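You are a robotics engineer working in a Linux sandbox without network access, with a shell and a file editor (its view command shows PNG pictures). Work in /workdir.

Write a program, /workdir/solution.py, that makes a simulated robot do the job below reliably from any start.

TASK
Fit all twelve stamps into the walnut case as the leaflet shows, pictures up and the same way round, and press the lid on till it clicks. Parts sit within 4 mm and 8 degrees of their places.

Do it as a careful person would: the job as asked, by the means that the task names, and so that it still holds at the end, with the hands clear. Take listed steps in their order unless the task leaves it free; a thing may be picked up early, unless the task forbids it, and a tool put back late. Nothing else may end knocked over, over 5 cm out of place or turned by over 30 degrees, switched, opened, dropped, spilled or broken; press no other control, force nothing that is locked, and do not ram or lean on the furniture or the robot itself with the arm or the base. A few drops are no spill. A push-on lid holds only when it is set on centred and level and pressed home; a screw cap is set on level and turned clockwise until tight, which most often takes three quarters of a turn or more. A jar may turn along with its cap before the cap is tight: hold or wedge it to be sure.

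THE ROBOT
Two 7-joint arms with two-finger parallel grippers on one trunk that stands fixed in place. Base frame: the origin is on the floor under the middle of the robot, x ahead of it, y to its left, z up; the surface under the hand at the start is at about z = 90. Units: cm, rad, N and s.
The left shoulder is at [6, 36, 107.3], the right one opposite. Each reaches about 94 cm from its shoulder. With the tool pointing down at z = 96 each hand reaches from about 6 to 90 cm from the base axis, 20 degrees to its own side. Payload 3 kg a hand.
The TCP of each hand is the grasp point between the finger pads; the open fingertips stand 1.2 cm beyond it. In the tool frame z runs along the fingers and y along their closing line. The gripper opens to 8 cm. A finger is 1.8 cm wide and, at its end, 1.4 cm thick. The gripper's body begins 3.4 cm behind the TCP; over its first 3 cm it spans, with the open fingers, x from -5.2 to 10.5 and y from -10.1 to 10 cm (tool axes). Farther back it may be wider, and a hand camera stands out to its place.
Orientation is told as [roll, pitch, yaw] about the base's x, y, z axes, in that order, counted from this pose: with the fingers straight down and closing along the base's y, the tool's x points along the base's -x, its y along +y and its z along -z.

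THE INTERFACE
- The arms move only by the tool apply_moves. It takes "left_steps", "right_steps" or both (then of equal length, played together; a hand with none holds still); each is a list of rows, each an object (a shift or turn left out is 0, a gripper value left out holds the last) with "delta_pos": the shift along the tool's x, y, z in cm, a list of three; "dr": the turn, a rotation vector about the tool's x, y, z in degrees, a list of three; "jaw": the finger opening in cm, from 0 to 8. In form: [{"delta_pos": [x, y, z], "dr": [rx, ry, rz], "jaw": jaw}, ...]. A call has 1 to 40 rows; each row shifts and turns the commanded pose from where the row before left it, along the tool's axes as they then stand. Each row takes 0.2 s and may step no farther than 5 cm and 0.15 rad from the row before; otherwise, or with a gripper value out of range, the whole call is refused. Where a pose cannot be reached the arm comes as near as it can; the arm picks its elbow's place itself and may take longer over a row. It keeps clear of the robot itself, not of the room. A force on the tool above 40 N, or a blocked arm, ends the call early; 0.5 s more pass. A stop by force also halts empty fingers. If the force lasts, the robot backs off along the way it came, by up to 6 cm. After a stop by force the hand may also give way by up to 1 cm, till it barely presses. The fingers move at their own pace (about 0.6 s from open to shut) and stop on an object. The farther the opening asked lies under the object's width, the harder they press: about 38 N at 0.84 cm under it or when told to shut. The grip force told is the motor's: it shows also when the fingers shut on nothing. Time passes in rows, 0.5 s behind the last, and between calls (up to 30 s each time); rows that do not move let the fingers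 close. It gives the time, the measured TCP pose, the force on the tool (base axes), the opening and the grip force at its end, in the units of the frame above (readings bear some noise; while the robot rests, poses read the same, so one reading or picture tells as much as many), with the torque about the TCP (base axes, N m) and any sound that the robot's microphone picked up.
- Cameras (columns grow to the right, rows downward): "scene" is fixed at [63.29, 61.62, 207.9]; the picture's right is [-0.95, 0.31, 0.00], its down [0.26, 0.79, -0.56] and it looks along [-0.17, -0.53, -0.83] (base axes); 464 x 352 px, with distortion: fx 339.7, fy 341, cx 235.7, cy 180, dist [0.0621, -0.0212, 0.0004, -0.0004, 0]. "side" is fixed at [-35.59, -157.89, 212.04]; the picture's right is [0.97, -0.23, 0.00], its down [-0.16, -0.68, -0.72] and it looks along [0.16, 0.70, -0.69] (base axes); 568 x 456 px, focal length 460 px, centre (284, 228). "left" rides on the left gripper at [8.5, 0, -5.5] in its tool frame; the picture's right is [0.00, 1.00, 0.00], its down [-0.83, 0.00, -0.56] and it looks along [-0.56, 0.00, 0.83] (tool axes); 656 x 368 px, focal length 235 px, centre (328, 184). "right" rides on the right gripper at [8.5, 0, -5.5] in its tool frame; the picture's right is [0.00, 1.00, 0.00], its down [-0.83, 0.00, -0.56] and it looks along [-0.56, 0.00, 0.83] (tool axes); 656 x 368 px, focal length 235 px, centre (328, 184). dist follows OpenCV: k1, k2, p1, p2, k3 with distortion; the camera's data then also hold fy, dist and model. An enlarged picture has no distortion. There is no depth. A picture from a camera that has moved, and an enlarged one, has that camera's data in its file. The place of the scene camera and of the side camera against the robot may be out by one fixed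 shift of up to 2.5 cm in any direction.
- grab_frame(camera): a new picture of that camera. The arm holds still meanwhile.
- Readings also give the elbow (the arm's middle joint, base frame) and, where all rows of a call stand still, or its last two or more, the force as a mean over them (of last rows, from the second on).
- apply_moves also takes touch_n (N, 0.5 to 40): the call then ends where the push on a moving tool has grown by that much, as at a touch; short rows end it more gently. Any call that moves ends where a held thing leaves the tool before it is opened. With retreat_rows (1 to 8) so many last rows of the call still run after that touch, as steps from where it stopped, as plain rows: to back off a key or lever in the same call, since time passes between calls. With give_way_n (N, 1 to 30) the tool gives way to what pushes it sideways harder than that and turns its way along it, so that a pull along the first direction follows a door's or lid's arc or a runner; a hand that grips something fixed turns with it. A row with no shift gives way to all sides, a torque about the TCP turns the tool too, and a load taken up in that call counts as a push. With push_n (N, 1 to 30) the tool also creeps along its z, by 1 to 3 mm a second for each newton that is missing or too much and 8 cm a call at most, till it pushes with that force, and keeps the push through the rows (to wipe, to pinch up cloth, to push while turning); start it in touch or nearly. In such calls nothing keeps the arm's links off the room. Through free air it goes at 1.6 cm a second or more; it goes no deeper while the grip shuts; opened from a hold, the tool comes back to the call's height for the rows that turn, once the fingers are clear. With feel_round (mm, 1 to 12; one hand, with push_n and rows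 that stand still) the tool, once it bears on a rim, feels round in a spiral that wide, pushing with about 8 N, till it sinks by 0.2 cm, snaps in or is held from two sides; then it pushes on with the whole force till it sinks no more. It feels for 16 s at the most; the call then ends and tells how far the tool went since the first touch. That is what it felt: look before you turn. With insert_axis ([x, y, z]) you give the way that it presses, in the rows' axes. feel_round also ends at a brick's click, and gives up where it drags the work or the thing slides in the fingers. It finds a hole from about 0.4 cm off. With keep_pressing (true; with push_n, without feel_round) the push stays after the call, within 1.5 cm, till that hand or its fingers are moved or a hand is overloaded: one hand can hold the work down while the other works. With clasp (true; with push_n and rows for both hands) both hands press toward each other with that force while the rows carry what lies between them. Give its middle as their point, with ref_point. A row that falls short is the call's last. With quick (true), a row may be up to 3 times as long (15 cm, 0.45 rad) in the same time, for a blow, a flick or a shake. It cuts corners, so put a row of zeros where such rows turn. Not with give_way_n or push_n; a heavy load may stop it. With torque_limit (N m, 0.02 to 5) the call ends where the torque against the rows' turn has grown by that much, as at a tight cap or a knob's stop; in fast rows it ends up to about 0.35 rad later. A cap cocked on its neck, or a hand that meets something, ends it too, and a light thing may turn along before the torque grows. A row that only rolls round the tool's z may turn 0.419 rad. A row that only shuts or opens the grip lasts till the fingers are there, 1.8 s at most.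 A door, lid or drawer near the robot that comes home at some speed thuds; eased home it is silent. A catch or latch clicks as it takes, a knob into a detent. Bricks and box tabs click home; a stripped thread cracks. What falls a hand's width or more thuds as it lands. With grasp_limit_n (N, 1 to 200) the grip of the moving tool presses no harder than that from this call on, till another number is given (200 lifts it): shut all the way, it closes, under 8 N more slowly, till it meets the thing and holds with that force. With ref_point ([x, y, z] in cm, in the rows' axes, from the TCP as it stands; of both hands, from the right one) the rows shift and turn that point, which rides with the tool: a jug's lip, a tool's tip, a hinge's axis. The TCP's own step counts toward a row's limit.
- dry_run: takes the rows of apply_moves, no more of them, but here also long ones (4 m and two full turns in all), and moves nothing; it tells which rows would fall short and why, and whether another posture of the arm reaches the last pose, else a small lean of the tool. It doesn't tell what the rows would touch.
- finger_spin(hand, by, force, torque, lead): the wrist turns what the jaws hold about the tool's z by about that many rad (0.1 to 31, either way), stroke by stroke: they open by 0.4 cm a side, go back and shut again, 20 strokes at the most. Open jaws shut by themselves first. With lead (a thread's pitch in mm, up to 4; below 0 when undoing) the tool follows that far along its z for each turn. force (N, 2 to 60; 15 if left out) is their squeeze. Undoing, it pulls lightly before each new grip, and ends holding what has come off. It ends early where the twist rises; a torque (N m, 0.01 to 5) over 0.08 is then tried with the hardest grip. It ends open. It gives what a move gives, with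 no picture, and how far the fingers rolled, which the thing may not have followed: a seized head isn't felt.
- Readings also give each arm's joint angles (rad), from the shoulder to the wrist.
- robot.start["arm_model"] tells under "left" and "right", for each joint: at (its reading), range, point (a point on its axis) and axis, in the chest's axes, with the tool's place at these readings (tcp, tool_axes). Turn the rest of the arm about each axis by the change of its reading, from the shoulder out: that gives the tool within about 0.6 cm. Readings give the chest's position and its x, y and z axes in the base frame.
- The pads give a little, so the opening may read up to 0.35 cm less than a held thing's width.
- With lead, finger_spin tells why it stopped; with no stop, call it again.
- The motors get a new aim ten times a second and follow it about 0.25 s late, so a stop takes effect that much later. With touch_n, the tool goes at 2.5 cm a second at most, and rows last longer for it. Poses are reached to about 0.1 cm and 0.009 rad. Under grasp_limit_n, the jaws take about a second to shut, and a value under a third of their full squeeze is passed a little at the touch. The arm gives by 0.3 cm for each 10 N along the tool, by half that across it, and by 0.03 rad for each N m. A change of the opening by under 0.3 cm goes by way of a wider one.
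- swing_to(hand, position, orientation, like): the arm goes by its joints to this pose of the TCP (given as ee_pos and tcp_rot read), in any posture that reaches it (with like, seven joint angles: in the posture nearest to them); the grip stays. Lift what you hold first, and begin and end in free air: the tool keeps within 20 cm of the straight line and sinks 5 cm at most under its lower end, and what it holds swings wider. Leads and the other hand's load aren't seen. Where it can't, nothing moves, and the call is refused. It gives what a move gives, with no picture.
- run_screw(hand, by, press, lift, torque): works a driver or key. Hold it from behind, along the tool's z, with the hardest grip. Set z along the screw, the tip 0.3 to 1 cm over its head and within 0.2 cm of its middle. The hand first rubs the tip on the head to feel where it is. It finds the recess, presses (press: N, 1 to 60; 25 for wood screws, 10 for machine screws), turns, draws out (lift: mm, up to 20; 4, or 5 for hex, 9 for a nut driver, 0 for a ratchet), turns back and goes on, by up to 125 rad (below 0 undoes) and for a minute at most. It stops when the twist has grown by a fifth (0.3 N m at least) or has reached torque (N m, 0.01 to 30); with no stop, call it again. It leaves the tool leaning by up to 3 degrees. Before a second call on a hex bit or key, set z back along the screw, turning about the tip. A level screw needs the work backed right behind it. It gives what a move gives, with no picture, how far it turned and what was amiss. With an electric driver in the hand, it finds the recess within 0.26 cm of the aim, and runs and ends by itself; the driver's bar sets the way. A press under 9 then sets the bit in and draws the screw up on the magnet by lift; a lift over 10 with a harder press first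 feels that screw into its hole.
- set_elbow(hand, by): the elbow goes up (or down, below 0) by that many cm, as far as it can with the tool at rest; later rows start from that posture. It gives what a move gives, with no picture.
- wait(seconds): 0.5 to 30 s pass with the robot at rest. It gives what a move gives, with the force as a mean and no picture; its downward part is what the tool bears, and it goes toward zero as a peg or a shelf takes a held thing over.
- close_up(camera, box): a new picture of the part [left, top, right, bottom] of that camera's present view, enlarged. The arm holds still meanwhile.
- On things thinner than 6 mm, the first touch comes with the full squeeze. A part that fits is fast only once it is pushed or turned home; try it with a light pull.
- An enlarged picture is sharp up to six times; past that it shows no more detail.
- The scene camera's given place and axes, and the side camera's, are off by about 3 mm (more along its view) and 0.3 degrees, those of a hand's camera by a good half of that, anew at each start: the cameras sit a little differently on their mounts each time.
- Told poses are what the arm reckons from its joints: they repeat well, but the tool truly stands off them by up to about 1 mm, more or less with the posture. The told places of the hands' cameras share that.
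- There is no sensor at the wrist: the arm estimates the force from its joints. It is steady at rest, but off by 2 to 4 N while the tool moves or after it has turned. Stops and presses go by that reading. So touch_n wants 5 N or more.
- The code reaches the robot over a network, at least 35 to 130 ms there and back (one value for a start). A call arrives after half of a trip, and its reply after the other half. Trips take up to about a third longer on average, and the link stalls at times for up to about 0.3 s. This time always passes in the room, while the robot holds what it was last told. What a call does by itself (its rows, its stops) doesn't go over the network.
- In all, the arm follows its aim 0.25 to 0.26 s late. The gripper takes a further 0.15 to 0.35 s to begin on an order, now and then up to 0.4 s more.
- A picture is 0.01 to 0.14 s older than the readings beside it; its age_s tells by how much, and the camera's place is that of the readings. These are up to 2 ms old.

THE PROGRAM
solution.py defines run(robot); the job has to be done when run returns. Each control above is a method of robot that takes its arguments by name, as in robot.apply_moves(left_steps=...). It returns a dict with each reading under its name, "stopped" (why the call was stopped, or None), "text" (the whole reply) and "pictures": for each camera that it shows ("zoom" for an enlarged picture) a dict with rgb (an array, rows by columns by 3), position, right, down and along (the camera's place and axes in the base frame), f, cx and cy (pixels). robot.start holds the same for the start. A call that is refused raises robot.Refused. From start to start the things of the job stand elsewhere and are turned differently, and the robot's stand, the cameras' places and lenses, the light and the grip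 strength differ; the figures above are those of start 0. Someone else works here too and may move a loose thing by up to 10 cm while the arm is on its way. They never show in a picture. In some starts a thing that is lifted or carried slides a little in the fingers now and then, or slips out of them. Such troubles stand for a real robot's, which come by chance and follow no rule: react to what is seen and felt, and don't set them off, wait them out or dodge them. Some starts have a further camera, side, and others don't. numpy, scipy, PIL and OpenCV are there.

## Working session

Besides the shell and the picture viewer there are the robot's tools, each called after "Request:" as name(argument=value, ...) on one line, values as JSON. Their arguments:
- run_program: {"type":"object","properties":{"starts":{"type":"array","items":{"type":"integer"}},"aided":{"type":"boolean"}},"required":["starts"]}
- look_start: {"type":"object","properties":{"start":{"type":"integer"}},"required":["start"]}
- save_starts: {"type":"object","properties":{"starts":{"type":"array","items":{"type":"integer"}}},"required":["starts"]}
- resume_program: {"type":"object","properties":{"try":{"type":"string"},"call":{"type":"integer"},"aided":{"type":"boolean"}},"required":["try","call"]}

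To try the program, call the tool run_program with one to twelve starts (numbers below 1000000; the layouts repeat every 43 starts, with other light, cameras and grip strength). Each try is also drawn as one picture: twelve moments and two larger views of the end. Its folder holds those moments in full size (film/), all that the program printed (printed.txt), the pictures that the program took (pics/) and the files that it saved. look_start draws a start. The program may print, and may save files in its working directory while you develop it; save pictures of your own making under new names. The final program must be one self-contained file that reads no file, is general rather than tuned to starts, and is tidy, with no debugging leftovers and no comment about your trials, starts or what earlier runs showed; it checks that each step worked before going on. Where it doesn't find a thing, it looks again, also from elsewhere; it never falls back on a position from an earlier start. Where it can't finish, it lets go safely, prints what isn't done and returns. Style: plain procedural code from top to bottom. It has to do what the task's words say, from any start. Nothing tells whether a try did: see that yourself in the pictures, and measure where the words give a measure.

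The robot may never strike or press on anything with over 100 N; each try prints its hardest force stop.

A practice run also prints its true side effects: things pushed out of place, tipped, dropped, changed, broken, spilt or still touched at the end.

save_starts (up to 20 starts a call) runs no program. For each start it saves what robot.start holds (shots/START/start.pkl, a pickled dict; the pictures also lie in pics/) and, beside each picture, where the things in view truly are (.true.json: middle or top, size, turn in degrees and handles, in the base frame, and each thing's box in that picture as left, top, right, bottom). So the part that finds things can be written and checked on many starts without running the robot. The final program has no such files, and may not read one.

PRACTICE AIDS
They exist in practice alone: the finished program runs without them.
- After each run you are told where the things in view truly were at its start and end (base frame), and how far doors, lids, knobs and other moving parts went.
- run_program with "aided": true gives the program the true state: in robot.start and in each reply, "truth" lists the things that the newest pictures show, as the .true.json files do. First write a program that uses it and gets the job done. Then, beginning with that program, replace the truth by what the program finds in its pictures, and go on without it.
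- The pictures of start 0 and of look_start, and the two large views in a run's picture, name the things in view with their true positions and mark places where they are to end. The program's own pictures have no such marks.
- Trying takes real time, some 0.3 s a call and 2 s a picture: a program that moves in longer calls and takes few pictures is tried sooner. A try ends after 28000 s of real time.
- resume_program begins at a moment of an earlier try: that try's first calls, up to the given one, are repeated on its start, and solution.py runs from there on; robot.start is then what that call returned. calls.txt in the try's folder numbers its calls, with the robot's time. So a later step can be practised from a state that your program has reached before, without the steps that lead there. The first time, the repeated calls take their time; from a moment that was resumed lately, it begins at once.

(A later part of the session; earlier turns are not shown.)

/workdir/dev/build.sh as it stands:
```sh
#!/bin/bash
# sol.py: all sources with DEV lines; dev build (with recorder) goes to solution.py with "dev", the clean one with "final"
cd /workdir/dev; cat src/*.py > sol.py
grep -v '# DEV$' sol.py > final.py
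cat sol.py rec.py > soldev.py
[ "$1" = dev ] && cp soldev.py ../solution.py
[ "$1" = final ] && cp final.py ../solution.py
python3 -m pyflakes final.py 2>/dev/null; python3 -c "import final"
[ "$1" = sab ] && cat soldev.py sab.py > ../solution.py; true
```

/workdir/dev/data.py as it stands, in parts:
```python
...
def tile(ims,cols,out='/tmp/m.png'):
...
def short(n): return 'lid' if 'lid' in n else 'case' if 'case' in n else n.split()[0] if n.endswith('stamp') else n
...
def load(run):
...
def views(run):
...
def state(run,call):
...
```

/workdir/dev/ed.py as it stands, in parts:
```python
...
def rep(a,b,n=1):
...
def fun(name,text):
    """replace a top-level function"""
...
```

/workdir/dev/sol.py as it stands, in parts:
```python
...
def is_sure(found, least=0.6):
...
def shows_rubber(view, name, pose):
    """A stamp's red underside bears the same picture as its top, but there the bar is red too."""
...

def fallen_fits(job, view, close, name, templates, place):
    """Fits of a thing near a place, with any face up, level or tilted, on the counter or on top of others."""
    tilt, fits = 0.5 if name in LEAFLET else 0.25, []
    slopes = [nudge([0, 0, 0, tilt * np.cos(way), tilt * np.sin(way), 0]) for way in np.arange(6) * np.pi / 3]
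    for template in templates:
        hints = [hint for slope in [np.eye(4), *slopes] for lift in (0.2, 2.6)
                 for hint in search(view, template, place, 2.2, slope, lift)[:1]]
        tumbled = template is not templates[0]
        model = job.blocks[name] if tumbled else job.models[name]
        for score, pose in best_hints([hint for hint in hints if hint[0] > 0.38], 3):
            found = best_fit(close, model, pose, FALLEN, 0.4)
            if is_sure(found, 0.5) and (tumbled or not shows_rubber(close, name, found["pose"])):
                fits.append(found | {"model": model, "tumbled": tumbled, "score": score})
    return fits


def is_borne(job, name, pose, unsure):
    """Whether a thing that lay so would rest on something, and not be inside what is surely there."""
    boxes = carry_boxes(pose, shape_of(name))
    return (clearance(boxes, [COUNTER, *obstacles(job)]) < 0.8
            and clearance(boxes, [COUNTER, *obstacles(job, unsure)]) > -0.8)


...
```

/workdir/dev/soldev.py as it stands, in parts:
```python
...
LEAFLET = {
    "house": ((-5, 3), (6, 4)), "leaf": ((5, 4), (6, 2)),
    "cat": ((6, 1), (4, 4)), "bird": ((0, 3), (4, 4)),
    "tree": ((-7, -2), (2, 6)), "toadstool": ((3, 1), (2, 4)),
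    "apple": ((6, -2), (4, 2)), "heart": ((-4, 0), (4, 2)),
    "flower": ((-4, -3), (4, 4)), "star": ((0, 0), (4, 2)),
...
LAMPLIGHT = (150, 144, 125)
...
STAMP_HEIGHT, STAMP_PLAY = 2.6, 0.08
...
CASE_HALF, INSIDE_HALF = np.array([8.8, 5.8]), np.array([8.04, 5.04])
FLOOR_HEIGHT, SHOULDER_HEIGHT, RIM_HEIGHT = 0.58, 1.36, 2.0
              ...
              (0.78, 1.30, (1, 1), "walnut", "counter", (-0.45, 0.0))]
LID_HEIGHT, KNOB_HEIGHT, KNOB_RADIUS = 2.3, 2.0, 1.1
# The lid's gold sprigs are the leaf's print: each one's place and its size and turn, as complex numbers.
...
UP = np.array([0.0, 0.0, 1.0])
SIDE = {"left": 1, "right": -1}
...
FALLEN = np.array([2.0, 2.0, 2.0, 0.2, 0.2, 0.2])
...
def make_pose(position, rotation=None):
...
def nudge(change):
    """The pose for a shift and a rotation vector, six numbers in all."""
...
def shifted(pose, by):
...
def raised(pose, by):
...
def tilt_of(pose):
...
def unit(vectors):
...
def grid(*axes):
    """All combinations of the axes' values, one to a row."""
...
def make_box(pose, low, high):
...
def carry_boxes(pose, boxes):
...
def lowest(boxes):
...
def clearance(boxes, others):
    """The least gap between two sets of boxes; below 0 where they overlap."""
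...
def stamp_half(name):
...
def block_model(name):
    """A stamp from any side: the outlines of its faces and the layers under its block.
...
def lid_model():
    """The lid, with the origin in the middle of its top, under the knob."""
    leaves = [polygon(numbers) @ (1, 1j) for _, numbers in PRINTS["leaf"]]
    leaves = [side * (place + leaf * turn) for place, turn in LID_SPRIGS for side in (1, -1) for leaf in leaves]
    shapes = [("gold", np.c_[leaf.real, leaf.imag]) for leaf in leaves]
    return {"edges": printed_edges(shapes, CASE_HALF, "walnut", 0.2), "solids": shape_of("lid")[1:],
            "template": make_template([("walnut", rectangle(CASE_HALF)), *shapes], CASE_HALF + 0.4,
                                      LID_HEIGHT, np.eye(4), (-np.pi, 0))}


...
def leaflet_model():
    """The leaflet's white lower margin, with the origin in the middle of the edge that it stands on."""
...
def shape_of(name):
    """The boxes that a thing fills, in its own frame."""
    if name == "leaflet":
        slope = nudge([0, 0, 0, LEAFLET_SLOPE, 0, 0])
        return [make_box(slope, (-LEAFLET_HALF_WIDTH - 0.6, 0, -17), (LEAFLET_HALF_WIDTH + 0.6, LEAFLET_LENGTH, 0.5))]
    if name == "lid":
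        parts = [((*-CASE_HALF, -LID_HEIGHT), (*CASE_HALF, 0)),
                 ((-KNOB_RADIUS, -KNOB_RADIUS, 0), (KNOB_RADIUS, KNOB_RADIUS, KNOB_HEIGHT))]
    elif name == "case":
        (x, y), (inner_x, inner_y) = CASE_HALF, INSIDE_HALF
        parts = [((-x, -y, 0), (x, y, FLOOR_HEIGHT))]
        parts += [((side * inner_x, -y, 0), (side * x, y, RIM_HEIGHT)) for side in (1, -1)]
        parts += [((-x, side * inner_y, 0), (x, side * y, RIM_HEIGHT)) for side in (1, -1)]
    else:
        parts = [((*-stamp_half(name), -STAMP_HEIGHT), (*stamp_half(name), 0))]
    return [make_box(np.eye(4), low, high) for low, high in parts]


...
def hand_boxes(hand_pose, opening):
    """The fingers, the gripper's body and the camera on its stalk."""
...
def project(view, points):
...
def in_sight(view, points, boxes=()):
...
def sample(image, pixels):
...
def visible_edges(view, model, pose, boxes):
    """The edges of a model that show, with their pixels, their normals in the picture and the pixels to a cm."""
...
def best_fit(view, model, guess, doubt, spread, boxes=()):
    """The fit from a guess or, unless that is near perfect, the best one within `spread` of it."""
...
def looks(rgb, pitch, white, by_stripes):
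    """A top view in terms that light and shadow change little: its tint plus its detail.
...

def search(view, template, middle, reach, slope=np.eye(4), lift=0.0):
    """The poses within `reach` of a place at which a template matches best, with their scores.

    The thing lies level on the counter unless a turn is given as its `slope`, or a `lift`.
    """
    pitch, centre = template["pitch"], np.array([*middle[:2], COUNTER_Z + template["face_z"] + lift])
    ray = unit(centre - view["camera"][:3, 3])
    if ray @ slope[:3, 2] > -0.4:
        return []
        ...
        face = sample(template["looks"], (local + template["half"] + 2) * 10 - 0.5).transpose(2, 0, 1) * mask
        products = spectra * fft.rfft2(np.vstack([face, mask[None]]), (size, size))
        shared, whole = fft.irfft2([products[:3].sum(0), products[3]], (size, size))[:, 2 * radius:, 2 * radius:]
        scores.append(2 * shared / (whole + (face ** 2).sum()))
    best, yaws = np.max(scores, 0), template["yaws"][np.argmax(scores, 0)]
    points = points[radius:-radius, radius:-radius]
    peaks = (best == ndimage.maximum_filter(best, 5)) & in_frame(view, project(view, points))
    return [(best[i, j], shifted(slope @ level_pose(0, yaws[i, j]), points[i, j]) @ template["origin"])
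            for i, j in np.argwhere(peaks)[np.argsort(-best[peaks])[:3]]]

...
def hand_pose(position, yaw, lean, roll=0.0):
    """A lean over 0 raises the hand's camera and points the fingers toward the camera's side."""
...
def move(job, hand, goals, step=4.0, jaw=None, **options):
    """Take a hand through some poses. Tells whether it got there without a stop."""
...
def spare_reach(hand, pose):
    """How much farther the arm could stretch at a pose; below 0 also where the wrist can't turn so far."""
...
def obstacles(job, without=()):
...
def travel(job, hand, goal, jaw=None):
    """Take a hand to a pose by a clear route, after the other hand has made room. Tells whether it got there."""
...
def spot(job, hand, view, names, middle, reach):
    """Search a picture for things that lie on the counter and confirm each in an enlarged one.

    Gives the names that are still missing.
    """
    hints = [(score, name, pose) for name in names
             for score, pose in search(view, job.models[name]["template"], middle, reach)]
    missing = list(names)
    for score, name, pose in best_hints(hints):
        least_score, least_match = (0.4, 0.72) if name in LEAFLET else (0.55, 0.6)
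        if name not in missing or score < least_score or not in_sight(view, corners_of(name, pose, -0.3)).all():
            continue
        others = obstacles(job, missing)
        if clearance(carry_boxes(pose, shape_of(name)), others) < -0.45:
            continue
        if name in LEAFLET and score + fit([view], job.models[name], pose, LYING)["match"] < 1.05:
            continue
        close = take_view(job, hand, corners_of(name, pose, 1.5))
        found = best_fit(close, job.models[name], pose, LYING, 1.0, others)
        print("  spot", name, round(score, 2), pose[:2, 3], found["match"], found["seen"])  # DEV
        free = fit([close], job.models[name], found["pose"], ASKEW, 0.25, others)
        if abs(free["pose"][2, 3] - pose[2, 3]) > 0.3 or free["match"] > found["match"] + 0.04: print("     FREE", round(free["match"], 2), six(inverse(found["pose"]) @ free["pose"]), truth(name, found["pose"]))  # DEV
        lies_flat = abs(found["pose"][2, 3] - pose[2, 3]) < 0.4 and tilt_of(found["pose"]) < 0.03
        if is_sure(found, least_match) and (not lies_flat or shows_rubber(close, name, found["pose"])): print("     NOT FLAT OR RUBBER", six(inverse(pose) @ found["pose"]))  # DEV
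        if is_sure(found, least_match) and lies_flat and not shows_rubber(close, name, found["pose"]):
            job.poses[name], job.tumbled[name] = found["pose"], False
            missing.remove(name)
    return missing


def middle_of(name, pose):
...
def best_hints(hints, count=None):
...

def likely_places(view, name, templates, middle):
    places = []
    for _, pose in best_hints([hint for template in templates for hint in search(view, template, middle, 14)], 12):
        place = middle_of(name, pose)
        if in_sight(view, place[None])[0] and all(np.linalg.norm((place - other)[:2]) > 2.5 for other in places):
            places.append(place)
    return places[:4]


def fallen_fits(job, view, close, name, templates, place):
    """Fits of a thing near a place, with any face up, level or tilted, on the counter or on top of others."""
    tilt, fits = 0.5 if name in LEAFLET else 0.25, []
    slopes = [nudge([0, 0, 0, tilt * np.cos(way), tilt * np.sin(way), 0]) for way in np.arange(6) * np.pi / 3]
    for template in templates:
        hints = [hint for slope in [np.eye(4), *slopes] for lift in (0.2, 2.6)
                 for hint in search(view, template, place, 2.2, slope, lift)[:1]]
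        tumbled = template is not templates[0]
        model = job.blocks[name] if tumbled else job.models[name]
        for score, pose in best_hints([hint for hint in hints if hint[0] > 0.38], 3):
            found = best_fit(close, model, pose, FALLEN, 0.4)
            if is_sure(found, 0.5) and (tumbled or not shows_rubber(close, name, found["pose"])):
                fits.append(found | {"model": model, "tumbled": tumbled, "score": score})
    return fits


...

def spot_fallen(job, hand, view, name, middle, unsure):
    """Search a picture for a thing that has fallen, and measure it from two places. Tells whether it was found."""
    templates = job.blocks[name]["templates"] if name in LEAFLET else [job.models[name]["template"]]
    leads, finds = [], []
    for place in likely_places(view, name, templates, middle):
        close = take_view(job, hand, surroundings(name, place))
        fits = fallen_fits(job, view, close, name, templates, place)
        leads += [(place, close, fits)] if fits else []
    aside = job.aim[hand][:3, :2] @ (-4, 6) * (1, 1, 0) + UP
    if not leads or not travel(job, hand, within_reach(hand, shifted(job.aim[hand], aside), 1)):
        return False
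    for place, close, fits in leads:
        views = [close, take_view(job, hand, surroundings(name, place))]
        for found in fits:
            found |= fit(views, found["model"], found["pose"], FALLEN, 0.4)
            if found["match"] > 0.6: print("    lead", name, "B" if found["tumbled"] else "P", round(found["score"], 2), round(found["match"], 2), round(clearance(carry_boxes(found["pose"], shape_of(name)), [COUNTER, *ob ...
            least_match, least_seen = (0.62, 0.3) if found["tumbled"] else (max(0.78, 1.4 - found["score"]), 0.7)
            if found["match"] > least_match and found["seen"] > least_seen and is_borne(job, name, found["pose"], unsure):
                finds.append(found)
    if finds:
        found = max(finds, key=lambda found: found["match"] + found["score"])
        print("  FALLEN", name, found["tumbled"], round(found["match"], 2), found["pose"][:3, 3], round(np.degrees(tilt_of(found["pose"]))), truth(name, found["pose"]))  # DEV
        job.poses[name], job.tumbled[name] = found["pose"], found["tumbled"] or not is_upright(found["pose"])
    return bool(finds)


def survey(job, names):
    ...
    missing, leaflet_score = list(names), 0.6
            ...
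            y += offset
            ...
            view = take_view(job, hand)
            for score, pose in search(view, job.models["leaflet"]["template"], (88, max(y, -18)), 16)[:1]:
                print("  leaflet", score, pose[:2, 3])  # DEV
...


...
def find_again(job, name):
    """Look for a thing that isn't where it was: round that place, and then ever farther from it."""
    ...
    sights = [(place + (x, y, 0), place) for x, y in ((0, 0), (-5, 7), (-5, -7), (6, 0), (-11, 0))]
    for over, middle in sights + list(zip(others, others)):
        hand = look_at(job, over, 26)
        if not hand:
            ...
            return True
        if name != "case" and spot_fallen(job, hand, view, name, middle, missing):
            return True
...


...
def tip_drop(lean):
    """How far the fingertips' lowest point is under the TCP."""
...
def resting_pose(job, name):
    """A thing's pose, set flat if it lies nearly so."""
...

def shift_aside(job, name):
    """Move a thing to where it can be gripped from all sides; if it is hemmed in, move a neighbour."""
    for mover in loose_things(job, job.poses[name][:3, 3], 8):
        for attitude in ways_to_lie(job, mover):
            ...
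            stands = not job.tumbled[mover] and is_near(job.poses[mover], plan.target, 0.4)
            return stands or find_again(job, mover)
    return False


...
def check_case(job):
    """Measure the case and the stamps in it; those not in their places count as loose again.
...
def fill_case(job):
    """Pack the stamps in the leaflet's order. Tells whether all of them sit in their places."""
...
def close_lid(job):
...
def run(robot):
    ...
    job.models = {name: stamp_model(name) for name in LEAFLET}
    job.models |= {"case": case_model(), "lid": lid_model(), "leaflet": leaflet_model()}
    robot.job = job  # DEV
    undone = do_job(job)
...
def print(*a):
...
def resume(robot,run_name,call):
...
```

View /tmp/m.png

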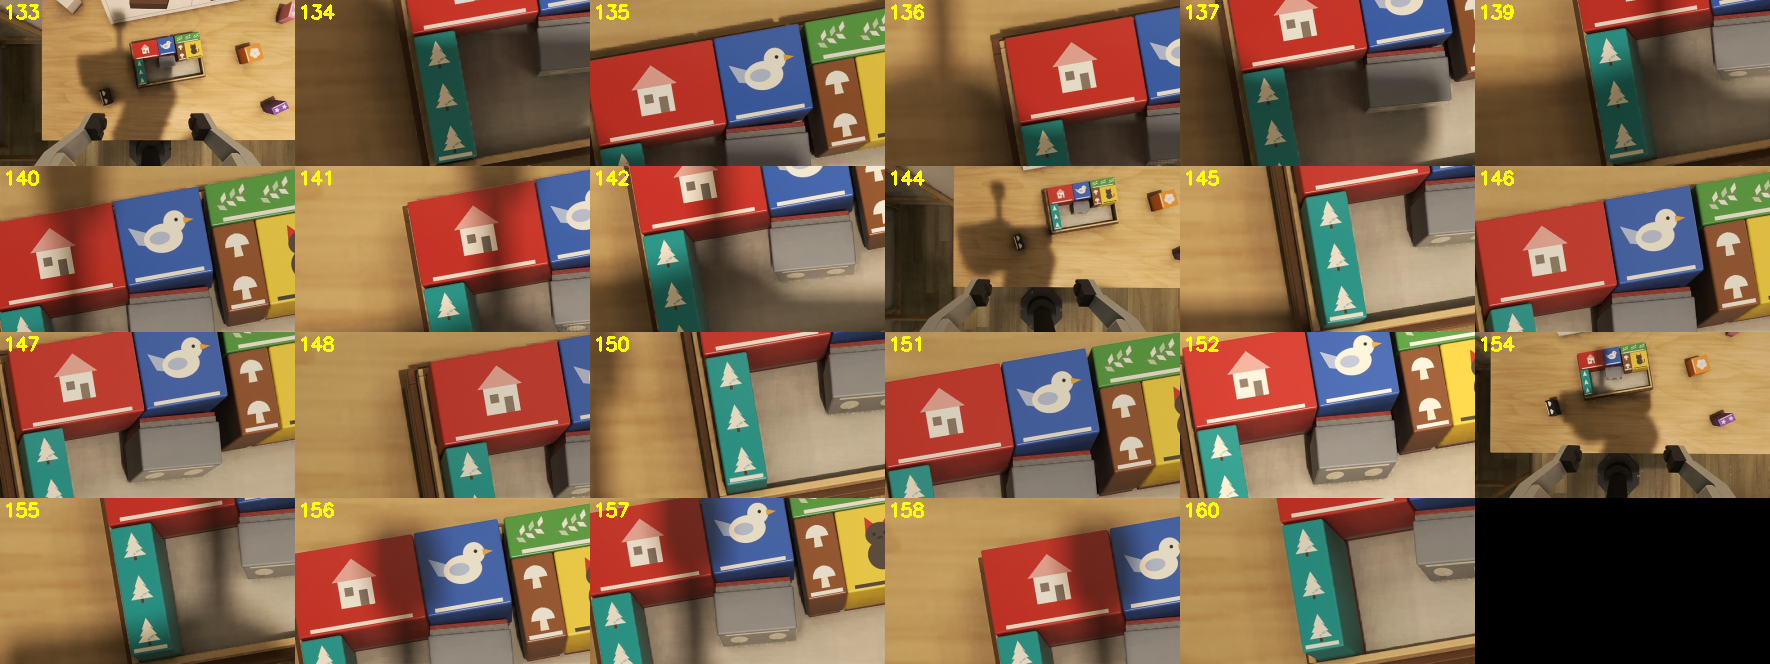

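```bash
cd /workdir/dev; cat > slips.py <<'E'
from data import *
import os,sys,re
for d in sorted(glob.glob('/workdir/runs/'+sys.argv[1])):
    f=d+'/dev.txt'
    if not os.path.exists(f): continue
    L=open(f).read().split('\n'); calls=[int(l.split()[0]) for l in L if 'STOP' in l and 'left the tool' in l]
    if not calls: continue
    log=load(os.path.basename(d)); st=pickle.load(open(d+'/states.pkl','rb'))
    for c in calls:
        name=st[c-1]['held']; n,k,r=log[c]; h='left' if 'left_steps' in k else 'right'
        def T(i,nm):
            for j in range(i,min(i+14,len(log))):
                for t in log[j][2].get('truth',[]):
                    if short(t['name'])==nm: return t
        g=max(i for i in range(c) if log[i][0]=='apply_moves' and log[i][1].get(h+'_steps')==[{'jaw':0.0}])
        t=T(c+2,name); 
        if t is None: continue
        p=np.array(r[h+'_ee_pos']); p0=np.array(log[g][2][h+'_ee_pos'])
        print(os.path.basename(d),c,name,'npacked',len(st[c-1]['packed']),'calls',c-g,'dt %.1f'%(r['t']-log[g][2]['t']),'moved %.0f'%np.linalg.norm((p-p0)[:2]),'landed %.0f from src'%np.linalg.norm((t['centre']-p0)[:2]),'%.0f from hand'%np.linalg.norm((t['centre']-p)[:2]),'z',t['centre'][2],'tilt',t['tilt'],'to case %.0f'%np.linalg.norm(st[c-1]['poses']['case'][:2,3]-t['centre'][:2]))
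    del log
E
./p slips.py '0*'
```

```text
013_start0 203 cloud npacked 11 calls 1 dt 2.6 moved 20 landed 7 from src 13 from hand z 91.3 tilt 0 to case 23
013_start1 127 toadstool npacked 5 calls 1 dt 2.9 moved 11 landed 5 from src 6 from hand z 91.3 tilt 0 to case 29
013_start1 181 flower npacked 8 calls 1 dt 2.6 moved 19 landed 7 from src 12 from hand z 91.3 tilt 0 to case 19
013_start1 193 flower npacked 8 calls 1 dt 2.1 moved 13 landed 0 from src 13 from hand z 91.3 tilt 0 to case 19
013_start1 246 cup npacked 10 calls 1 dt 2.4 moved 17 landed 6 from src 11 from hand z 91.3 tilt 0 to case 31
017_start12 277 cup npacked 6 calls 1 dt 3.0 moved 25 landed 13 from src 12 from hand z 91.3 tilt 0 to case 19
018_start22 37 house npacked 0 calls 7 dt 8.5 moved 24 landed 24 from src 0 from hand z 91.9 tilt 0 to case 6
018_start28 41 house npacked 0 calls 1 dt 2.1 moved 4 landed 2 from src 3 from hand z 91.3 tilt 0 to case 15
018_start6 73 leaf npacked 1 calls 1 dt 4.9 moved 43 landed 33 from src 10 from hand z 91.0 tilt 90 to case 8
022_start28 286 tree npacked 4 calls 1 dt 2.1 moved 12 landed 3 from src 9 from hand z 91.0 tilt 90 to case 14
022_start28 321 tree npacked 4 calls 1 dt 2.1 moved 0 landed 5 from src 5 from hand z 91.0 tilt 90 to case 37
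023_start16 223 cup npacked 10 calls 1 dt 2.2 moved 6 landed 4 from src 2 from hand z 91.3 tilt 0 to case 22
023_start21 37 house npacked 0 calls 1 dt 2.0 moved 4 landed 1 from src 5 from hand z 91.3 tilt 0 to case 21
023_start28 75 leaf npacked 1 calls 1 dt 2.7 moved 19 landed 7 from src 12 from hand z 91.3 tilt 0 to case 24
023_start6 44 house npacked 0 calls 1 dt 2.9 moved 8 landed 4 from src 4 from hand z 91.3 tilt 0 to case 18
024_start27 415 star npacked 9 calls 1 dt 2.0 moved 4 landed 0 from src 4 from hand z 91.3 tilt 0 to case 28
```

```bash
cd /workdir/dev; cat > /tmp/e.py <<'E'
from ed import *
rep('''    if name == "lid":
        parts = [((*-CASE_HALF, -LID_HEIGHT), (*CASE_HALF, 0)),
                 ((-KNOB_RADIUS, -KNOB_RADIUS, 0), (KNOB_RADIUS, KNOB_RADIUS, KNOB_HEIGHT))]
    elif name == "case":
        (x, y), (inner_x, inner_y) = CASE_HALF, INSIDE_HALF
        parts = [((-x, -y, 0), (x, y, FLOOR_HEIGHT))]
        parts += [((side * inner_x, -y, 0), (side * x, y, RIM_HEIGHT)) for side in (1, -1)]
        parts += [((-x, side * inner_y, 0), (x, side * y, RIM_HEIGHT)) for side in (1, -1)]
    else:
        parts = [((*-stamp_half(name), -STAMP_HEIGHT), (*stamp_half(name), 0))]
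''','''    if name in LEAFLET:
        return [make_box(np.eye(4), (*-stamp_half(name), -STAMP_HEIGHT), (*stamp_half(name), 0))]
    (x, y), (inner_x, inner_y) = CASE_HALF, INSIDE_HALF
    plate, walls = (FLOOR_HEIGHT, RIM_HEIGHT) if name == "case" else (-LID_THICKNESS, -LID_HEIGHT)
    parts = [((-x, -y, 0), (x, y, plate))]
    parts += [((side * inner_x, -y, 0), (side * x, y, walls)) for side in (1, -1)]
    parts += [((-x, side * inner_y, 0), (x, side * y, walls)) for side in (1, -1)]
    if name == "lid":
        parts.append(((-KNOB_RADIUS, -KNOB_RADIUS, 0), (KNOB_RADIUS, KNOB_RADIUS, KNOB_HEIGHT)))
''')
rep('LID_HEIGHT, KNOB_HEIGHT, KNOB_RADIUS = 2.3, 2.0, 1.1','LID_HEIGHT, LID_THICKNESS, KNOB_HEIGHT, KNOB_RADIUS = 2.3, 0.4, 2.0, 1.1')
rep('"solids": shape_of("lid")[1:]','"solids": shape_of("lid")[-1:]')
rep('def search(view, template, middle, reach, slope=np.eye(4), lift=0.0):','def search(view, template, middle, reach, count, slope=np.eye(4), lift=0.0):')
rep('[np.argsort(-best[peaks])[:3]]]','[np.argsort(-best[peaks])[:count]]]')
rep('search(view, job.models[name]["template"], middle, reach)]','search(view, job.models[name]["template"], middle, reach, 3)]')
rep('search(view, template, middle, 14)]','search(view, template, middle, 14, 3)]')
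rep('search(view, template, place, 2.2, slope, lift)[:1]]','search(view, template, place, 2.2, 1, slope, lift)]')
rep('(88, max(y, -18)), 16)[:1]:','(88, max(y, -18)), 16, 1):')
E
./p /tmp/e.py; ./build.sh none; cat > mkfalls.py <<'E'
# dataset: first wide views after each sabotage drop, with job state and truth
from data import *
import os,sys
out=pickle.load(open('falls.pkl','rb')) if os.path.exists('falls.pkl') else []
for d in sorted(glob.glob('/workdir/runs/'+sys.argv[1])):
    run=os.path.basename(d)
    if any(o['run']==run for o in out) or not os.path.exists(d+'/dev.txt'): continue
    D=[(int(l.split()[0]),l.split()[2]) for l in open(d+'/dev.txt') if ' DROP ' in l]
    if not D: continue
    V=[v for v in views(run) if v['f']<300]; st=pickle.load(open(d+'/states.pkl','rb'))
    for c,name in D:
        vs=[]
        for v in V:
            if v['call']>c+3:
                s=st[v['call']-1]
                if name in s['poses'] or name in s['packed'] or len(vs)==3: break
                if s['held']: continue
                v['rgb']=v['rgb'].astype(np.uint8); vs.append((v,s))
        if vs: out.append(dict(run=run,call=c,name=name,views=vs,t=vs[0][0]['truth'][name],place=st[c+2]['aim'][st[c+2]['at_work']][:3,3]))
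pickle.dump(out,open('falls.pkl','wb')); print(len(out))
E
./p mkfalls.py '02[0-4]*'; cat > /tmp/a.py <<'E'
from data import *
from soldev import *
B={n:block_model(n) for n in LEAFLET}
for o in pickle.load(open('falls.pkl','rb')):
    if o['name']=='lid' or o['t']['centre'][2]<80 or o['t']['tilt']<3 and o['t']['centre'][2]<91.5: continue
    res=[]
    for v,s in o['views']:
        v=dict(v,rgb=v['rgb'].astype('f')); job=SimpleNamespace(**s); known=[b for n in LEAFLET for b in obstacles(job,[m for m in [*LEAFLET,'case','lid','leaflet'] if m!=n])]
        H=best_hints([h for t in B[o['name']]['templates'] for h in search(v,t,o['place'],14,10)]); P=[]
        for sc,p in H:
            m=middle_of(o['name'],p)
            if in_sight(v,m[None])[0] and all(np.linalg.norm((m-q[1])[:2])>2.5 for q in P): P.append((sc,m,clearance(carry_boxes(p,shape_of(o['name'])),known)<-.7))
        k=[i for i,q in enumerate(P) if np.linalg.norm((q[1]-o['t']['centre'])[:2])<2.3]
        res.append('%d/%s%d %.2f(%.2f)'%(k[0],'on' if P[k[0]][2] else 'fr',sum(q[2]==P[k[0]][2] for q in P[:k[0]]),P[k[0]][0],P[0][0]) if k else '-')
    if not res[0].startswith('0/'): print(o['run'],o['name'],o['t']['tilt'],o['t']['centre'][2],res)
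E
./p /tmp/a.py
```

```text
65
022_start28 cat 90 92.0 ['1/fr0 0.54(0.55)']
022_start5 apple 0 94.5 ['4/on4 0.49(0.62)', '3/on3 0.55(0.64)']
024_start107 apple 90 91.6 ['6/on5 0.44(0.60)', '2/on2 0.52(0.60)', '2/on2 0.53(0.59)']
024_start111 apple 90 91.6 ['3/fr0 0.49(0.72)', '3/on3 0.51(0.68)', '4/fr0 0.57(0.70)']
024_start23 star 180 91.9 ['1/on0 0.54(0.55)', '0/on0 0.65(0.65)', '2/on1 0.53(0.58)']
024_start25 apple 90 91.0 ['4/fr0 0.51(0.62)', '2/fr0 0.52(0.61)', '0/fr0 0.62(0.62)']
024_start27 leaf 180 91.3 ['1/fr0 0.54(0.54)']
024_start27 toadstool 90 91.0 ['-']
024_start27 apple 0 91.9 ['5/fr0 0.46(0.62)', '5/fr0 0.51(0.62)', '2/fr0 0.54(0.63)']
```

```bash
cd /workdir/dev; sed -i "s/clearance(carry_boxes(p,shape_of(o\['name'\])),known)<-.7/clearance([(make_pose(m),np.zeros(3))],known)<0/" /tmp/a.py; ./p /tmp/a.py
```

```text
022_start28 cat 90 92.0 ['1/fr0 0.54(0.55)']
022_start5 apple 0 94.5 ['4/on4 0.49(0.62)', '3/on3 0.55(0.64)']
024_start107 apple 90 91.6 ['6/on5 0.44(0.60)', '2/on2 0.52(0.60)', '2/on2 0.53(0.59)']
024_start111 apple 90 91.6 ['3/fr0 0.49(0.72)', '3/fr0 0.51(0.68)', '4/fr0 0.57(0.70)']
024_start23 star 180 91.9 ['1/on0 0.54(0.55)', '0/on0 0.65(0.65)', '2/on1 0.53(0.58)']
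024_start25 apple 90 91.0 ['4/fr0 0.51(0.62)', '2/fr0 0.52(0.61)', '0/fr0 0.62(0.62)']
024_start27 leaf 180 91.3 ['1/fr0 0.54(0.54)']
024_start27 toadstool 90 91.0 ['-']
024_start27 apple 0 91.9 ['5/fr0 0.46(0.62)', '5/fr0 0.51(0.62)', '2/fr0 0.54(0.63)']
```

```bash
cd /workdir/dev; cat > /tmp/e.py <<'E'
from ed import *
fun('likely_places','''def likely_places(view, name, templates, middle, looked_at):
    """Four places that are worth a closer look for a fallen thing. Each look in vain counts against a place."""
    hints, places = [], []
    for score, pose in [hint for template in templates for hint in search(view, template, middle, 14, 8)]:
        place = middle_of(name, pose)
        hints.append((score - 0.08 * sum(np.linalg.norm(place - other) < 2.5 for other in looked_at), place))
    for _, place in best_hints(hints):
        if in_sight(view, place[None])[0] and all(np.linalg.norm((place - other)[:2]) > 2.5 for other in places):
            places.append(place)
    return places[:4]
''')
rep('def spot_fallen(job, hand, view, name, middle, unsure):','def spot_fallen(job, hand, view, name, middle, unsure, looked_at):')
rep('''    for place in likely_places(view, name, templates, middle):
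''','''    for place in likely_places(view, name, templates, middle, looked_at):
        looked_at.append(place)
''')
rep('spot_fallen(job, hand, view, name, middle, missing)','spot_fallen(job, hand, view, name, middle, missing, looked_at)')
rep('''    for over, middle in sights + list(zip(others, others)):
''','''    looked_at = []
    for over, middle in sights + list(zip(others, others)):
''')
rep('''def shift_aside(job, name):
    """Move a thing to where it can be gripped from all sides; if it is hemmed in, move a neighbour."""
''','''def slide_free(job, name):
    """Draw a hemmed-in stamp to where it has more room, with the shut fingertips on its top."""
    boxes, others = carry_boxes(resting_pose(job, name), shape_of(name)), obstacles(job, [name])
    marks, top = np.arange(-3, 3.1, 0.5), boxes[0][0][:3, 3] + (boxes[0][0][2, 3] - lowest(boxes)) * UP
    ways = [way for way in grid(marks, marks, [0]) if clearance(carry_boxes(make_pose(way), boxes), others) > -0.4]
    rooms = [clearance(carry_boxes(make_pose(way), boxes), obstacles(job, [name, "case"])) for way in ways]
    touches = [(hand, hand_pose(top + tip_drop(lean) * UP, yaw, lean))
               for lean, yaw in grid([0, 0.3], np.arange(12) * np.pi / 6) for hand in SIDE]
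    for hand, touch in touches if ways else []:
        if spare_reach(hand, touch) < 3 or clearance(hand_boxes(touch, 0), others) < 0.1:
            continue
        print("SLIDE", hand, ways[np.argmax(rooms)], max(rooms))  # DEV
        if travel(job, hand, raised(touch, 1.5), jaw=0):
            move(job, hand, [raised(touch, -0.6)], step=0.2, touch_n=5)
            move(job, hand, [shifted(job.aim[hand], ways[np.argmax(rooms)])], step=0.3, push_n=6)
            move(job, hand, [raised(job.aim[hand], 3)], step=1)
        return find_again(job, name)
    return False


def shift_aside(job, name):
    """Move a thing to where it can be gripped from all sides; if it is hemmed in, move a neighbour or slide it."""
''')
rep('''            return stands or find_again(job, mover)
    return False
''','''            return stands or find_again(job, mover)
    return name in LEAFLET and slide_free(job, name)
''')
E
./p /tmp/e.py; python3 - <<'E'
s=open('/workdir/dev/rec.py').read()
s=s.replace('''leaflet_model()}
    return job''','''leaflet_model()}; job.blocks={n:block_model(n) for n in LEAFLET}
    return job''')
open('/workdir/dev/rec.py','w').write(s)
E
cat > res.sh <<'E'
#!/bin/bash
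# res.sh RUN CALL NAME : solution.py that resumes with a search for NAME (dropped) and goes on with the job
cd /workdir/dev; ./build.sh none; cat soldev.py > ../solution.py; cat >> ../solution.py <<F
def _run(robot):
    job=resume(robot,'$1',$2); job.held=None
    ok=find_again(job,'$3')
    if '$3'!='lid':
        for n in list(LEAFLET)[list(LEAFLET).index('$3')+1:]: STOP.add(n)
        ok=ok and check_case(job) and fill_case(job)
    else: ok=ok and close_lid(job)
    print('END',ok,len(job.packed))
STOP=set(); _fetch=fetch
def fetch(job,name,t): return None if name in STOP else _fetch(job,name,t)
F
E
chmod +x res.sh; ./res.sh 024_start107 131 apple; sed -n 128,134p ../runs/024_start107/calls.txt | cut -c1-100
```

```text
128 188.5 s apply_moves
129 189.6 s apply_moves
130 191.0 s apply_moves
131 192.1 s apply_moves
132 194.7 s apply_moves
133 194.8 s grab_frame
134 195.3 s close_up
```

Request:
resume_program(try="024_start107", call=131, aided=true)

```text
start 107: the program ran to its end; ended at 363 s after 160 calls; force stops 0; side effects: none; picture: runs/025_start107/film.png
truly, at the start (base frame, cm): walnut stamp case middle [75.9, -2.1, 91.0], turned -80.0 degrees; house stamp middle [65.2, -20.3, 91.3], turned 100.0 degrees; bird stamp middle [62.4, 6.8, 91.3], turned -82.0 degrees; leaf stamp middle [61.1, -3.3, 91.3], turned -37.0 degrees; toadstool stamp middle [73.9, -17.0, 91.3], turned -120.0 degrees; cat stamp middle [77.8, 14.3, 91.3], turned -89.0 degrees; tree stamp middle [62.5, -12.1, 91.3], turned 179.0 degrees; heart stamp middle [87.9, -32.4, 91.3], turned 165.0 degrees; star stamp middle [64.2, -29.1, 91.3], turned 116.0 degrees; flower stamp middle [77.5, -22.8, 91.3], turned -164.0 degrees; cup stamp middle [91.6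, 23.4, 91.3], turned 50.0 degrees; apple stamp middle [63.1, 18.4, 91.3], turned 52.0 degrees; cloud stamp middle [66.9, 13.2, 91.3], turned -164.0 degrees; stamp case lid middle [74.9, -53.5, 92.2], turned -14.0 degrees
truly, at the end (base frame, cm): walnut stamp case middle [76.0, -2.1, 91.0], turned -80.0 degrees; house stamp middle [78.1, 3.4, 91.9], turned -80.0 degrees; bird stamp middle [79.0, -1.5, 91.9], turned -80.0 degrees; leaf stamp middle [80.9, -6.4, 91.9], turned -80.0 degrees; toadstool stamp middle [77.7, -5.0, 91.9], turned -79.0 degrees; cat stamp middle [78.2, -7.9, 91.9], turned -80.0 degrees; tree stamp middle [72.8, 4.5, 91.9], turned -80.0 degrees; heart stamp middle [87.9, -32.4, 91.3], turned 165.0 degrees; star stamp middle [64.2, -29.1, 91.3], turned 116.0 degrees; flower stamp middle [77.5, -22.8, 91.3], turned -164.0 degrees; cup stamp middle [91.6, 23.4, 91.3], turned 50.0 degrees; apple stamp middle [75.6, -1.8, 91.6], turned 95.0 degrees; cloud stamp middle [66.9, 13.2, 91.3], turned -164.0 degrees; stamp case lid middle [74.9, -53.5, 92.2], turned -14.0 degrees; pen barrel middle [75.0, -67.0, 95.5], turned -90.0 degrees; trim ring middle [75.0, -73.0, 94.0], turned -90.0 degrees
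truly, parts that move: left stock cupboard door turns from 0 (shut) to 108 (open) degrees: 0 at the start, 0 to 0 on the way, 0 at the end
real 183 cpu 82 packed 6 160 END False 6
```

```bash
cd /workdir/dev; ./d 025_start107 | head -12 | cut -c1-130; cat > /tmp/a.py <<'E'
from data import *
from soldev import *
ims=[]
for run,pairs in (('024_start107',((133,137),(144,152))),):
    V={v['call']:v for v in views(run)}; job=state(run,131)
    for a,b in pairs:
        v,c=V[a],V[b]; t=v['truth']['apple']; place=np.array(t['centre']); T=job.blocks['apple']['templates']
        slopes=[nudge([0,0,0,.5*np.cos(w),.5*np.sin(w),0]) for w in np.arange(6)*np.pi/3]
        for k,template in enumerate(T):
            hints=[h for slope in [np.eye(4),*slopes] for lift in (0.2,2.6) for h in search(v,template,place,2.2,1,slope,lift)]
            for sc,p in best_hints(hints,3):
                f=best_fit(c,job.blocks['apple'],p,FALLEN,.4); print(a,k,round(sc,2),middle_of('apple',p)-place,round(np.degrees(tilt_of(p))),round(f['match'],2),middle_of('apple',f['pose'])-place,round(np.degrees(tilt_of(f['pose']))))
                if k==2:
                    im=c['rgb'].astype(np.uint8).copy(); e,px,_,_=visible_edges(c,job.blocks['apple'],f['pose'],[])
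                    for q in px: cv2.circle(im,tuple(int(x) for x in q),1,(0,255,0),-1)
                    ims.append(im[60:,250:])
tile(ims,3)
E
./p /tmp/a.py
```

```text
 2 track cloud .98 .99 [-.16 -.14 -.03] 
 11 lead apple P .46 .61 -1.83 5 err [-8.95 15.04 -.61] true tilt 90
 11 lead apple P .42 .61 -1.83 5 err [-8.95 15.04 -.61] true tilt 90
 11 lead apple P .41 .61 -1.83 5 err [-8.96 15.03 -.61] true tilt 90
 13 track cloud 1.0 .99 [-.02 .01 0] 
 20 lead apple B .48 .61 -1.91 94 err [-1.04 6.53 -.35] true tilt 90
 24 track cloud .97 .99 [-.01 -.06 0] 
 35 track cloud .0 .0 [0 0 .] 
 45 track cloud .98 .99 [-.01 .04 0] 
 52 lead apple P .56 .62 -1.83 4 err [-8.85 15.02 -.62] true tilt 90
 52 lead apple P .53 .62 -1.83 4 err [-8.85 15.02 -.62] true tilt 90
 70 lead apple P .53 .62 -1.89 4 err [-8.92 14.94 -.5] true tilt 90
133 0 0.53 [ 1.29 -0.59  0.04] 29 0.43 [0.7  0.08 2.35] 24
133 0 0.5 [1.29 1.09 2.44] 29 0.52 [1.78 1.25 2.5 ] 13
133 0 0.48 [1.29 1.71 2.44] 29 0.33 [1.88 1.87 2.84] 16
133 1 0.34 [-0.98  2.85  0.04] 151 0.17 [-0.98  2.88 -1.59] 149
133 1 0.33 [-0.39  2.69  0.04] 151 0.1 [-0.22  2.63  0.21] 151
133 1 0.32 [-0.98  2.38 -0.12] 180 0.21 [-0.53  2.6  -1.02] 171
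133 2 0.46 [1.68 0.28 1.94] 90 0.65 [1.6  0.2  2.58] 87
133 2 0.46 [2.07 0.05 2.06] 67 0.67 [ 2.61 -0.11  0.67] 57
133 2 0.46 [ 1.15 -0.09  2.06] 116 0.48 [1.01 0.02 2.4 ] 121
133 3 0.49 [0.59 0.51 0.78] 76 0.4 [0.28 0.66 1.48] 82
133 3 0.48 [ 0.17 -0.61  3.18] 98 0.21 [ 0.11 -0.51  3.1 ] 101
133 3 0.47 [ 1.82 -0.05  0.78] 62 0.56 [ 1.34 -0.2   1.67] 65
144 0 0.62 [ 1.15 -0.59  0.04] 29 0.49 [-0.16  0.07  2.18] 22
144 0 0.54 [ 1.82 -0.89  0.04] 29 0.35 [ 2.32 -0.71 -0.14] 31
144 0 0.54 [0.73 1.85 2.44] 29 0.22 [0.78 2.33 2.56] 28
144 1 0.33 [ 0.42 -0.93  2.44] 151 0.3 [ 0.29 -1.22  1.83] 146
144 1 0.32 [ 1.16 -2.34  2.44] 151 0.46 [ 1.52 -2.72  2.54] 149
144 1 0.31 [ 1.96 -2.52  2.28] 180 0.28 [ 1.74 -3.2   2.3 ] 176
144 2 0.56 [2.1  1.68 1.94] 90 0.21 [2.16 1.59 1.93] 88
144 2 0.53 [2.1  2.55 2.06] 118 0.22 [1.92 2.84 2.95] 120
144 2 0.49 [2.49 1.31 2.06] 72 0.54 [2.33 1.57 3.13] 72
144 3 0.52 [1.26 2.61 0.78] 118 0.3 [1.69 2.52 1.06] 124
144 3 0.52 [-0.81  1.63  3.18] 74 0.35 [0.16 1.19 1.46] 78
144 3 0.51 [0.17 0.79 0.78] 114 0.5 [-0.14  0.91  1.2 ] 110
```

View /tmp/m.png

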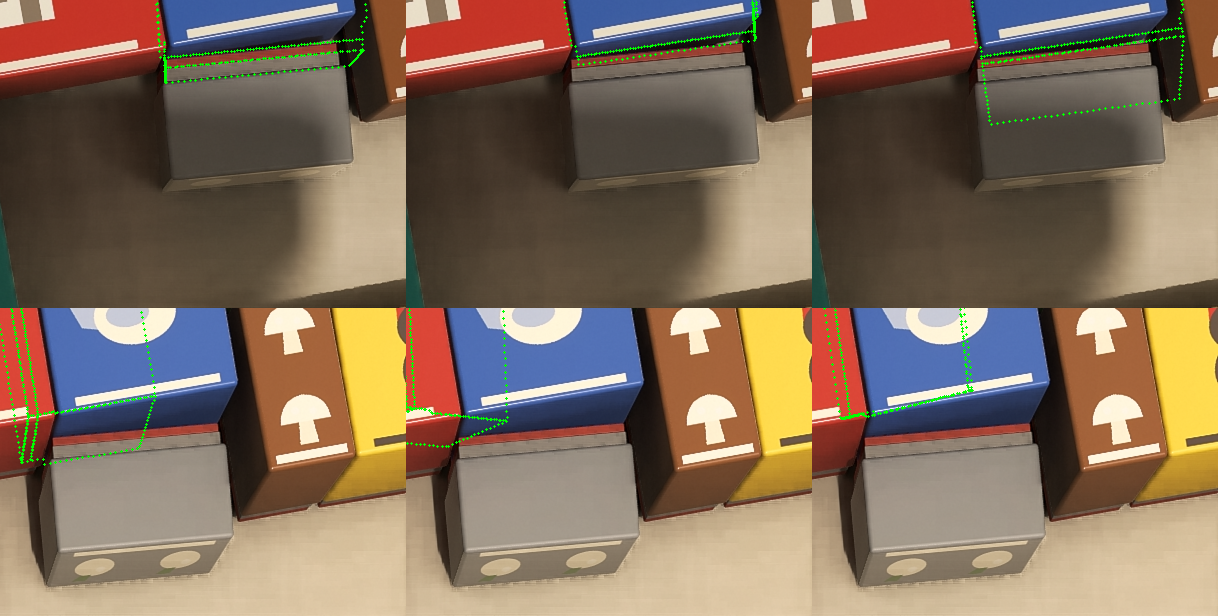

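```bash
cd /workdir/dev; cat > /tmp/a.py <<'E'
from data import *
from soldev import *
B={n:block_model(n) for n in LEAFLET}; tot=np.zeros(5)
slopes=[nudge([0,0,0,.5*np.cos(w),.5*np.sin(w),0]) for w in np.arange(6)*np.pi/3]
for o in pickle.load(open('falls.pkl','rb')):
    name=o['name']
    if name=='lid' or o['t']['centre'][2]<80 or o['t']['tilt']<3 and o['t']['centre'][2]<91.5: continue
    res=[]
    for v,s in o['views']:
        v=dict(v,rgb=v['rgb'].astype('f')); job=SimpleNamespace(**s); c=np.array(o['t']['centre']); eye=v['camera'][:3,3]
        place=eye+(c-eye)*(91.3-eye[2])/(c[2]-eye[2])+(.5,.5,0)
        good=lambda p: np.linalg.norm(np.cross(middle_of(name,p)-c,unit(c-eye)))<.7 and abs(np.degrees(tilt_of(p))-o['t']['tilt'])<22
        ok=np.zeros(4,int)
        for t in B[name]['templates']:
            H={(k,lift):search(v,t,place,2.2,3,sl,lift) for k,sl in enumerate([np.eye(4),*slopes]) for lift in (.2,2.6)}
            clear=lambda p,tol: clearance(carry_boxes(p,shape_of(name)),obstacles(job))>-tol
            a=best_hints([h for x in H.values() for h in x[:1] if h[0]>.38],3)
            F={k:[h for h in x if h[0]>.38 and clear(h[1],1.0)][:1] for k,x in H.items()}
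            b=best_hints([h for x in F.values() for h in x],3)
            cc=F[0,.2]+best_hints([h for k,x in F.items() if k!=(0,.2) for h in x],2)
            d=[h for l in (.2,2.6) for h in best_hints([h for k,x in F.items() if k[1]==l for h in x],2)]
            ok|=[any(good(p) for _,p in z) for z in (a,b,cc,d)]
        res.append(''.join(map(str,ok))); tot+=[*ok,1]
    if any(r!='1111' for r in res): print(o['run'],name,o['t']['tilt'],o['t']['centre'][2],res)
print(tot)
E
time ./p /tmp/a.py
```

```text
022_start28 leaf 180 91.3 ['0010']
022_start44 leaf 133 92.1 ['1000']
022_start44 cat 0 91.9 ['0111']
022_start44 bird 90 92.6 ['0011']
022_start5 house 180 91.3 ['1000']
022_start5 cat 90 92.6 ['1110']
024_start107 apple 90 91.6 ['0000', '1111', '0000']
024_start23 star 180 91.9 ['0100', '1111', '1100']
024_start25 toadstool 180 91.3 ['1110']
024_start27 leaf 180 91.3 ['0010']
024_start69 toadstool 0 91.9 ['0011']
024_start69 cup 180 91.3 ['1110']
[63. 63. 65. 60. 71.]
real	0m45.353s
user	0m45.423s
sys	0m0.116s
```

```bash
cd /workdir/dev; cat > /tmp/e.py <<'E'
from ed import *
fun('fallen_fits','''def fallen_fits(job, view, close, name, templates, place):
    """Fits of a thing near a place, with any face up, level or tilted, on the counter or on top of others."""
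    tilt, fits = 0.5 if name in LEAFLET else 0.25, []
    slopes = [nudge([0, 0, 0, tilt * np.cos(way), tilt * np.sin(way), 0]) for way in np.arange(6) * np.pi / 3]
    for template in templates:
        hints = best_hints([hint for slope in [np.eye(4), *slopes] for lift in (0.2, 2.6)
                            for hint in search(view, template, place, 2.2, 1, slope, lift)], 3)
        hints += [hint for hint in search(view, template, place, 2.2, 6, lift=0.3) if is_borne(job, name, hint[1])][:1]
        tumbled = template is not templates[0]
        model = job.blocks[name] if tumbled else job.models[name]
        for score, pose in [hint for hint in hints if hint[0] > 0.35]:
            found = best_fit(close, model, pose, FALLEN, 0.4)
            if is_sure(found, 0.5) and (tumbled or not shows_rubber(close, name, found["pose"])):
                fits.append(found | {"model": model, "tumbled": tumbled, "score": score})
    return fits
''')
rep('def is_borne(job, name, pose, unsure):','def is_borne(job, name, pose, unsure=()):')
E
./p /tmp/e.py; ./res.sh 024_start107 131 apple
```

```text
(no output)
```

Request:
resume_program(try="024_start107", call=131, aided=true)

```text
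start 107: the program ran to its end; ended at 361 s after 161 calls; force stops 0; side effects: none; picture: runs/026_start107/film.png
truly, at the start (base frame, cm): walnut stamp case middle [75.9, -2.1, 91.0], turned -80.0 degrees; house stamp middle [65.2, -20.3, 91.3], turned 100.0 degrees; bird stamp middle [62.4, 6.8, 91.3], turned -82.0 degrees; leaf stamp middle [61.1, -3.3, 91.3], turned -37.0 degrees; toadstool stamp middle [73.9, -17.0, 91.3], turned -120.0 degrees; cat stamp middle [77.8, 14.3, 91.3], turned -89.0 degrees; tree stamp middle [62.5, -12.1, 91.3], turned 179.0 degrees; heart stamp middle [87.9, -32.4, 91.3], turned 165.0 degrees; star stamp middle [64.2, -29.1, 91.3], turned 116.0 degrees; flower stamp middle [77.5, -22.8, 91.3], turned -164.0 degrees; cup stamp middle [91.6, 23.4, 91.3], turned 50.0 degrees; apple stamp middle [63.1, 18.4, 91.3], turned 52.0 degrees; cloud stamp middle [66.9, 13.2, 91.3], turned -164.0 degrees; stamp case lid middle [74.9, -53.5, 92.2], turned -14.0 degrees
truly, at the end (base frame, cm): walnut stamp case middle [76.0, -2.1, 91.0], turned -80.0 degrees; house stamp middle [78.1, 3.4, 91.9], turned -80.0 degrees; bird stamp middle [79.0, -1.5, 91.9], turned -80.0 degrees; leaf stamp middle [80.9, -6.4, 91.9], turned -80.0 degrees; cat stamp middle [78.2, -7.9, 91.9], turned -80.0 degrees; tree stamp middle [72.8, 4.5, 91.9], turned -80.0 degrees; heart stamp middle [87.9, -32.4, 91.3], turned 165.0 degrees; star stamp middle [64.2, -29.1, 91.3], turned 116.0 degrees; flower stamp middle [77.5, -22.8, 91.3], turned -164.0 degrees; cup stamp middle [91.6, 23.4, 91.3], turned 50.0 degrees; apple stamp middle [75.6, -1.8, 91.6], turned 95.0 degrees; cloud stamp middle [66.9, 13.2, 91.3], turned -164.0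 degrees; stamp case lid middle [74.9, -53.5, 92.2], turned -14.0 degrees; pen barrel middle [75.0, -67.0, 95.5], turned -90.0 degrees; trim ring middle [75.0, -73.0, 94.0], turned -90.0 degrees; pen parts block middle [75.0, -73.0, 92.2], turned -90.0 degrees
real 199 cpu 90 packed 6 161 END False 6
```

```bash
cd /workdir/dev; ./d 026_start107 | grep -v "lead apple P" | head -50 | cut -c1-150
```

```text
 2 track cloud .97 .99 [-.17 -.15 -.03] 
 13 track cloud 1.0 .99 [-.02 .02 0] 
 24 track cloud .99 .99 [.02 -.09 -.01] 
 35 track cloud .0 .0 [0 0 .] 
 46 track cloud .99 .99 [-.05 .04 -.01] 
 75 track cup .84 1.0 [-.14 -.11 -.03] 
 84 track cloud 1.0 .99 [.02 .08 .01] 
 90 track flower .99 .99 [-.1 -.21 -.02] 
100 track star .96 .99 [.02 .02 .03] 
127 track heart .95 .99 [.1 -.08 .01] 
136 track star .78 .99 [-.02 -.11 .01] 
146 track lid .97 .92 [.05 0 .05] 
155 UNWOUND [-1.1, .69, 1.53, 1.74, -.76, 1.33, -2.47]
161 END False 6
```

```bash
cd /workdir/dev; cat > /tmp/a.py <<'E'
from data import *
from soldev import *
ims=[]; job=state('024_start107',131); job.poses.pop('apple',0); V=views('026_start107'); T=job.blocks['apple']['templates']; L=[]
mid=np.array([72.84,2.96,92])
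for i,v in enumerate(V[:36]):
    if v['f']>300: continue
    c=np.array(v['truth']['apple']['centre'])
    P=likely_places(v,'apple',T,mid,L); L+=P
    print(v['call'],[(p-c)[:2].round(1).tolist() for p in P])
    for sc,p in search(v,T[2],c,2.2,6,lift=.3):
        if is_borne(job,'apple',p): print('   ',round(sc,2),middle_of('apple',p)-c)
    X=c+grid(np.arange(-6,6,.14),np.arange(-6,6,.14),[.9]).reshape(86,86,3)
    top=sample(v['rgb'],project(v,X)); lk=looks(top,.14,LAMPLIGHT,True)
    ims+=[cv2.resize(np.hstack([top,np.clip(128+70*lk,0,255)]).astype(np.uint8),None,fx=3,fy=3)]
ims.append(cv2.resize(np.clip(128+70*T[2]['looks'],0,255).astype(np.uint8),None,fx=3/1.4,fy=3/1.4))
tile(ims,3)
E
./p /tmp/a.py
```

```text
Traceback (most recent call last):
  File "/tmp/a.py", line 3, in <module>
    ims=[]; job=state('024_start107',131); job.poses.pop('apple',0); V=views('026_start107'); T=job.blocks['apple']['templates']; L=[]
                                                                       ~~~~~^^^^^^^^^^^^^^^^
  File "/workdir/dev/data.py", line 40, in views
    log=load(run); mt={h:sol.measure_mount(log[0][2]['pictures'][h]) for h in sol.SIDE}; out=[]; rd=log[0][2]; T={}
                                           ~~~~~~~~~~~~~~~~~~~~~^^^
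KeyError: 'left'
```

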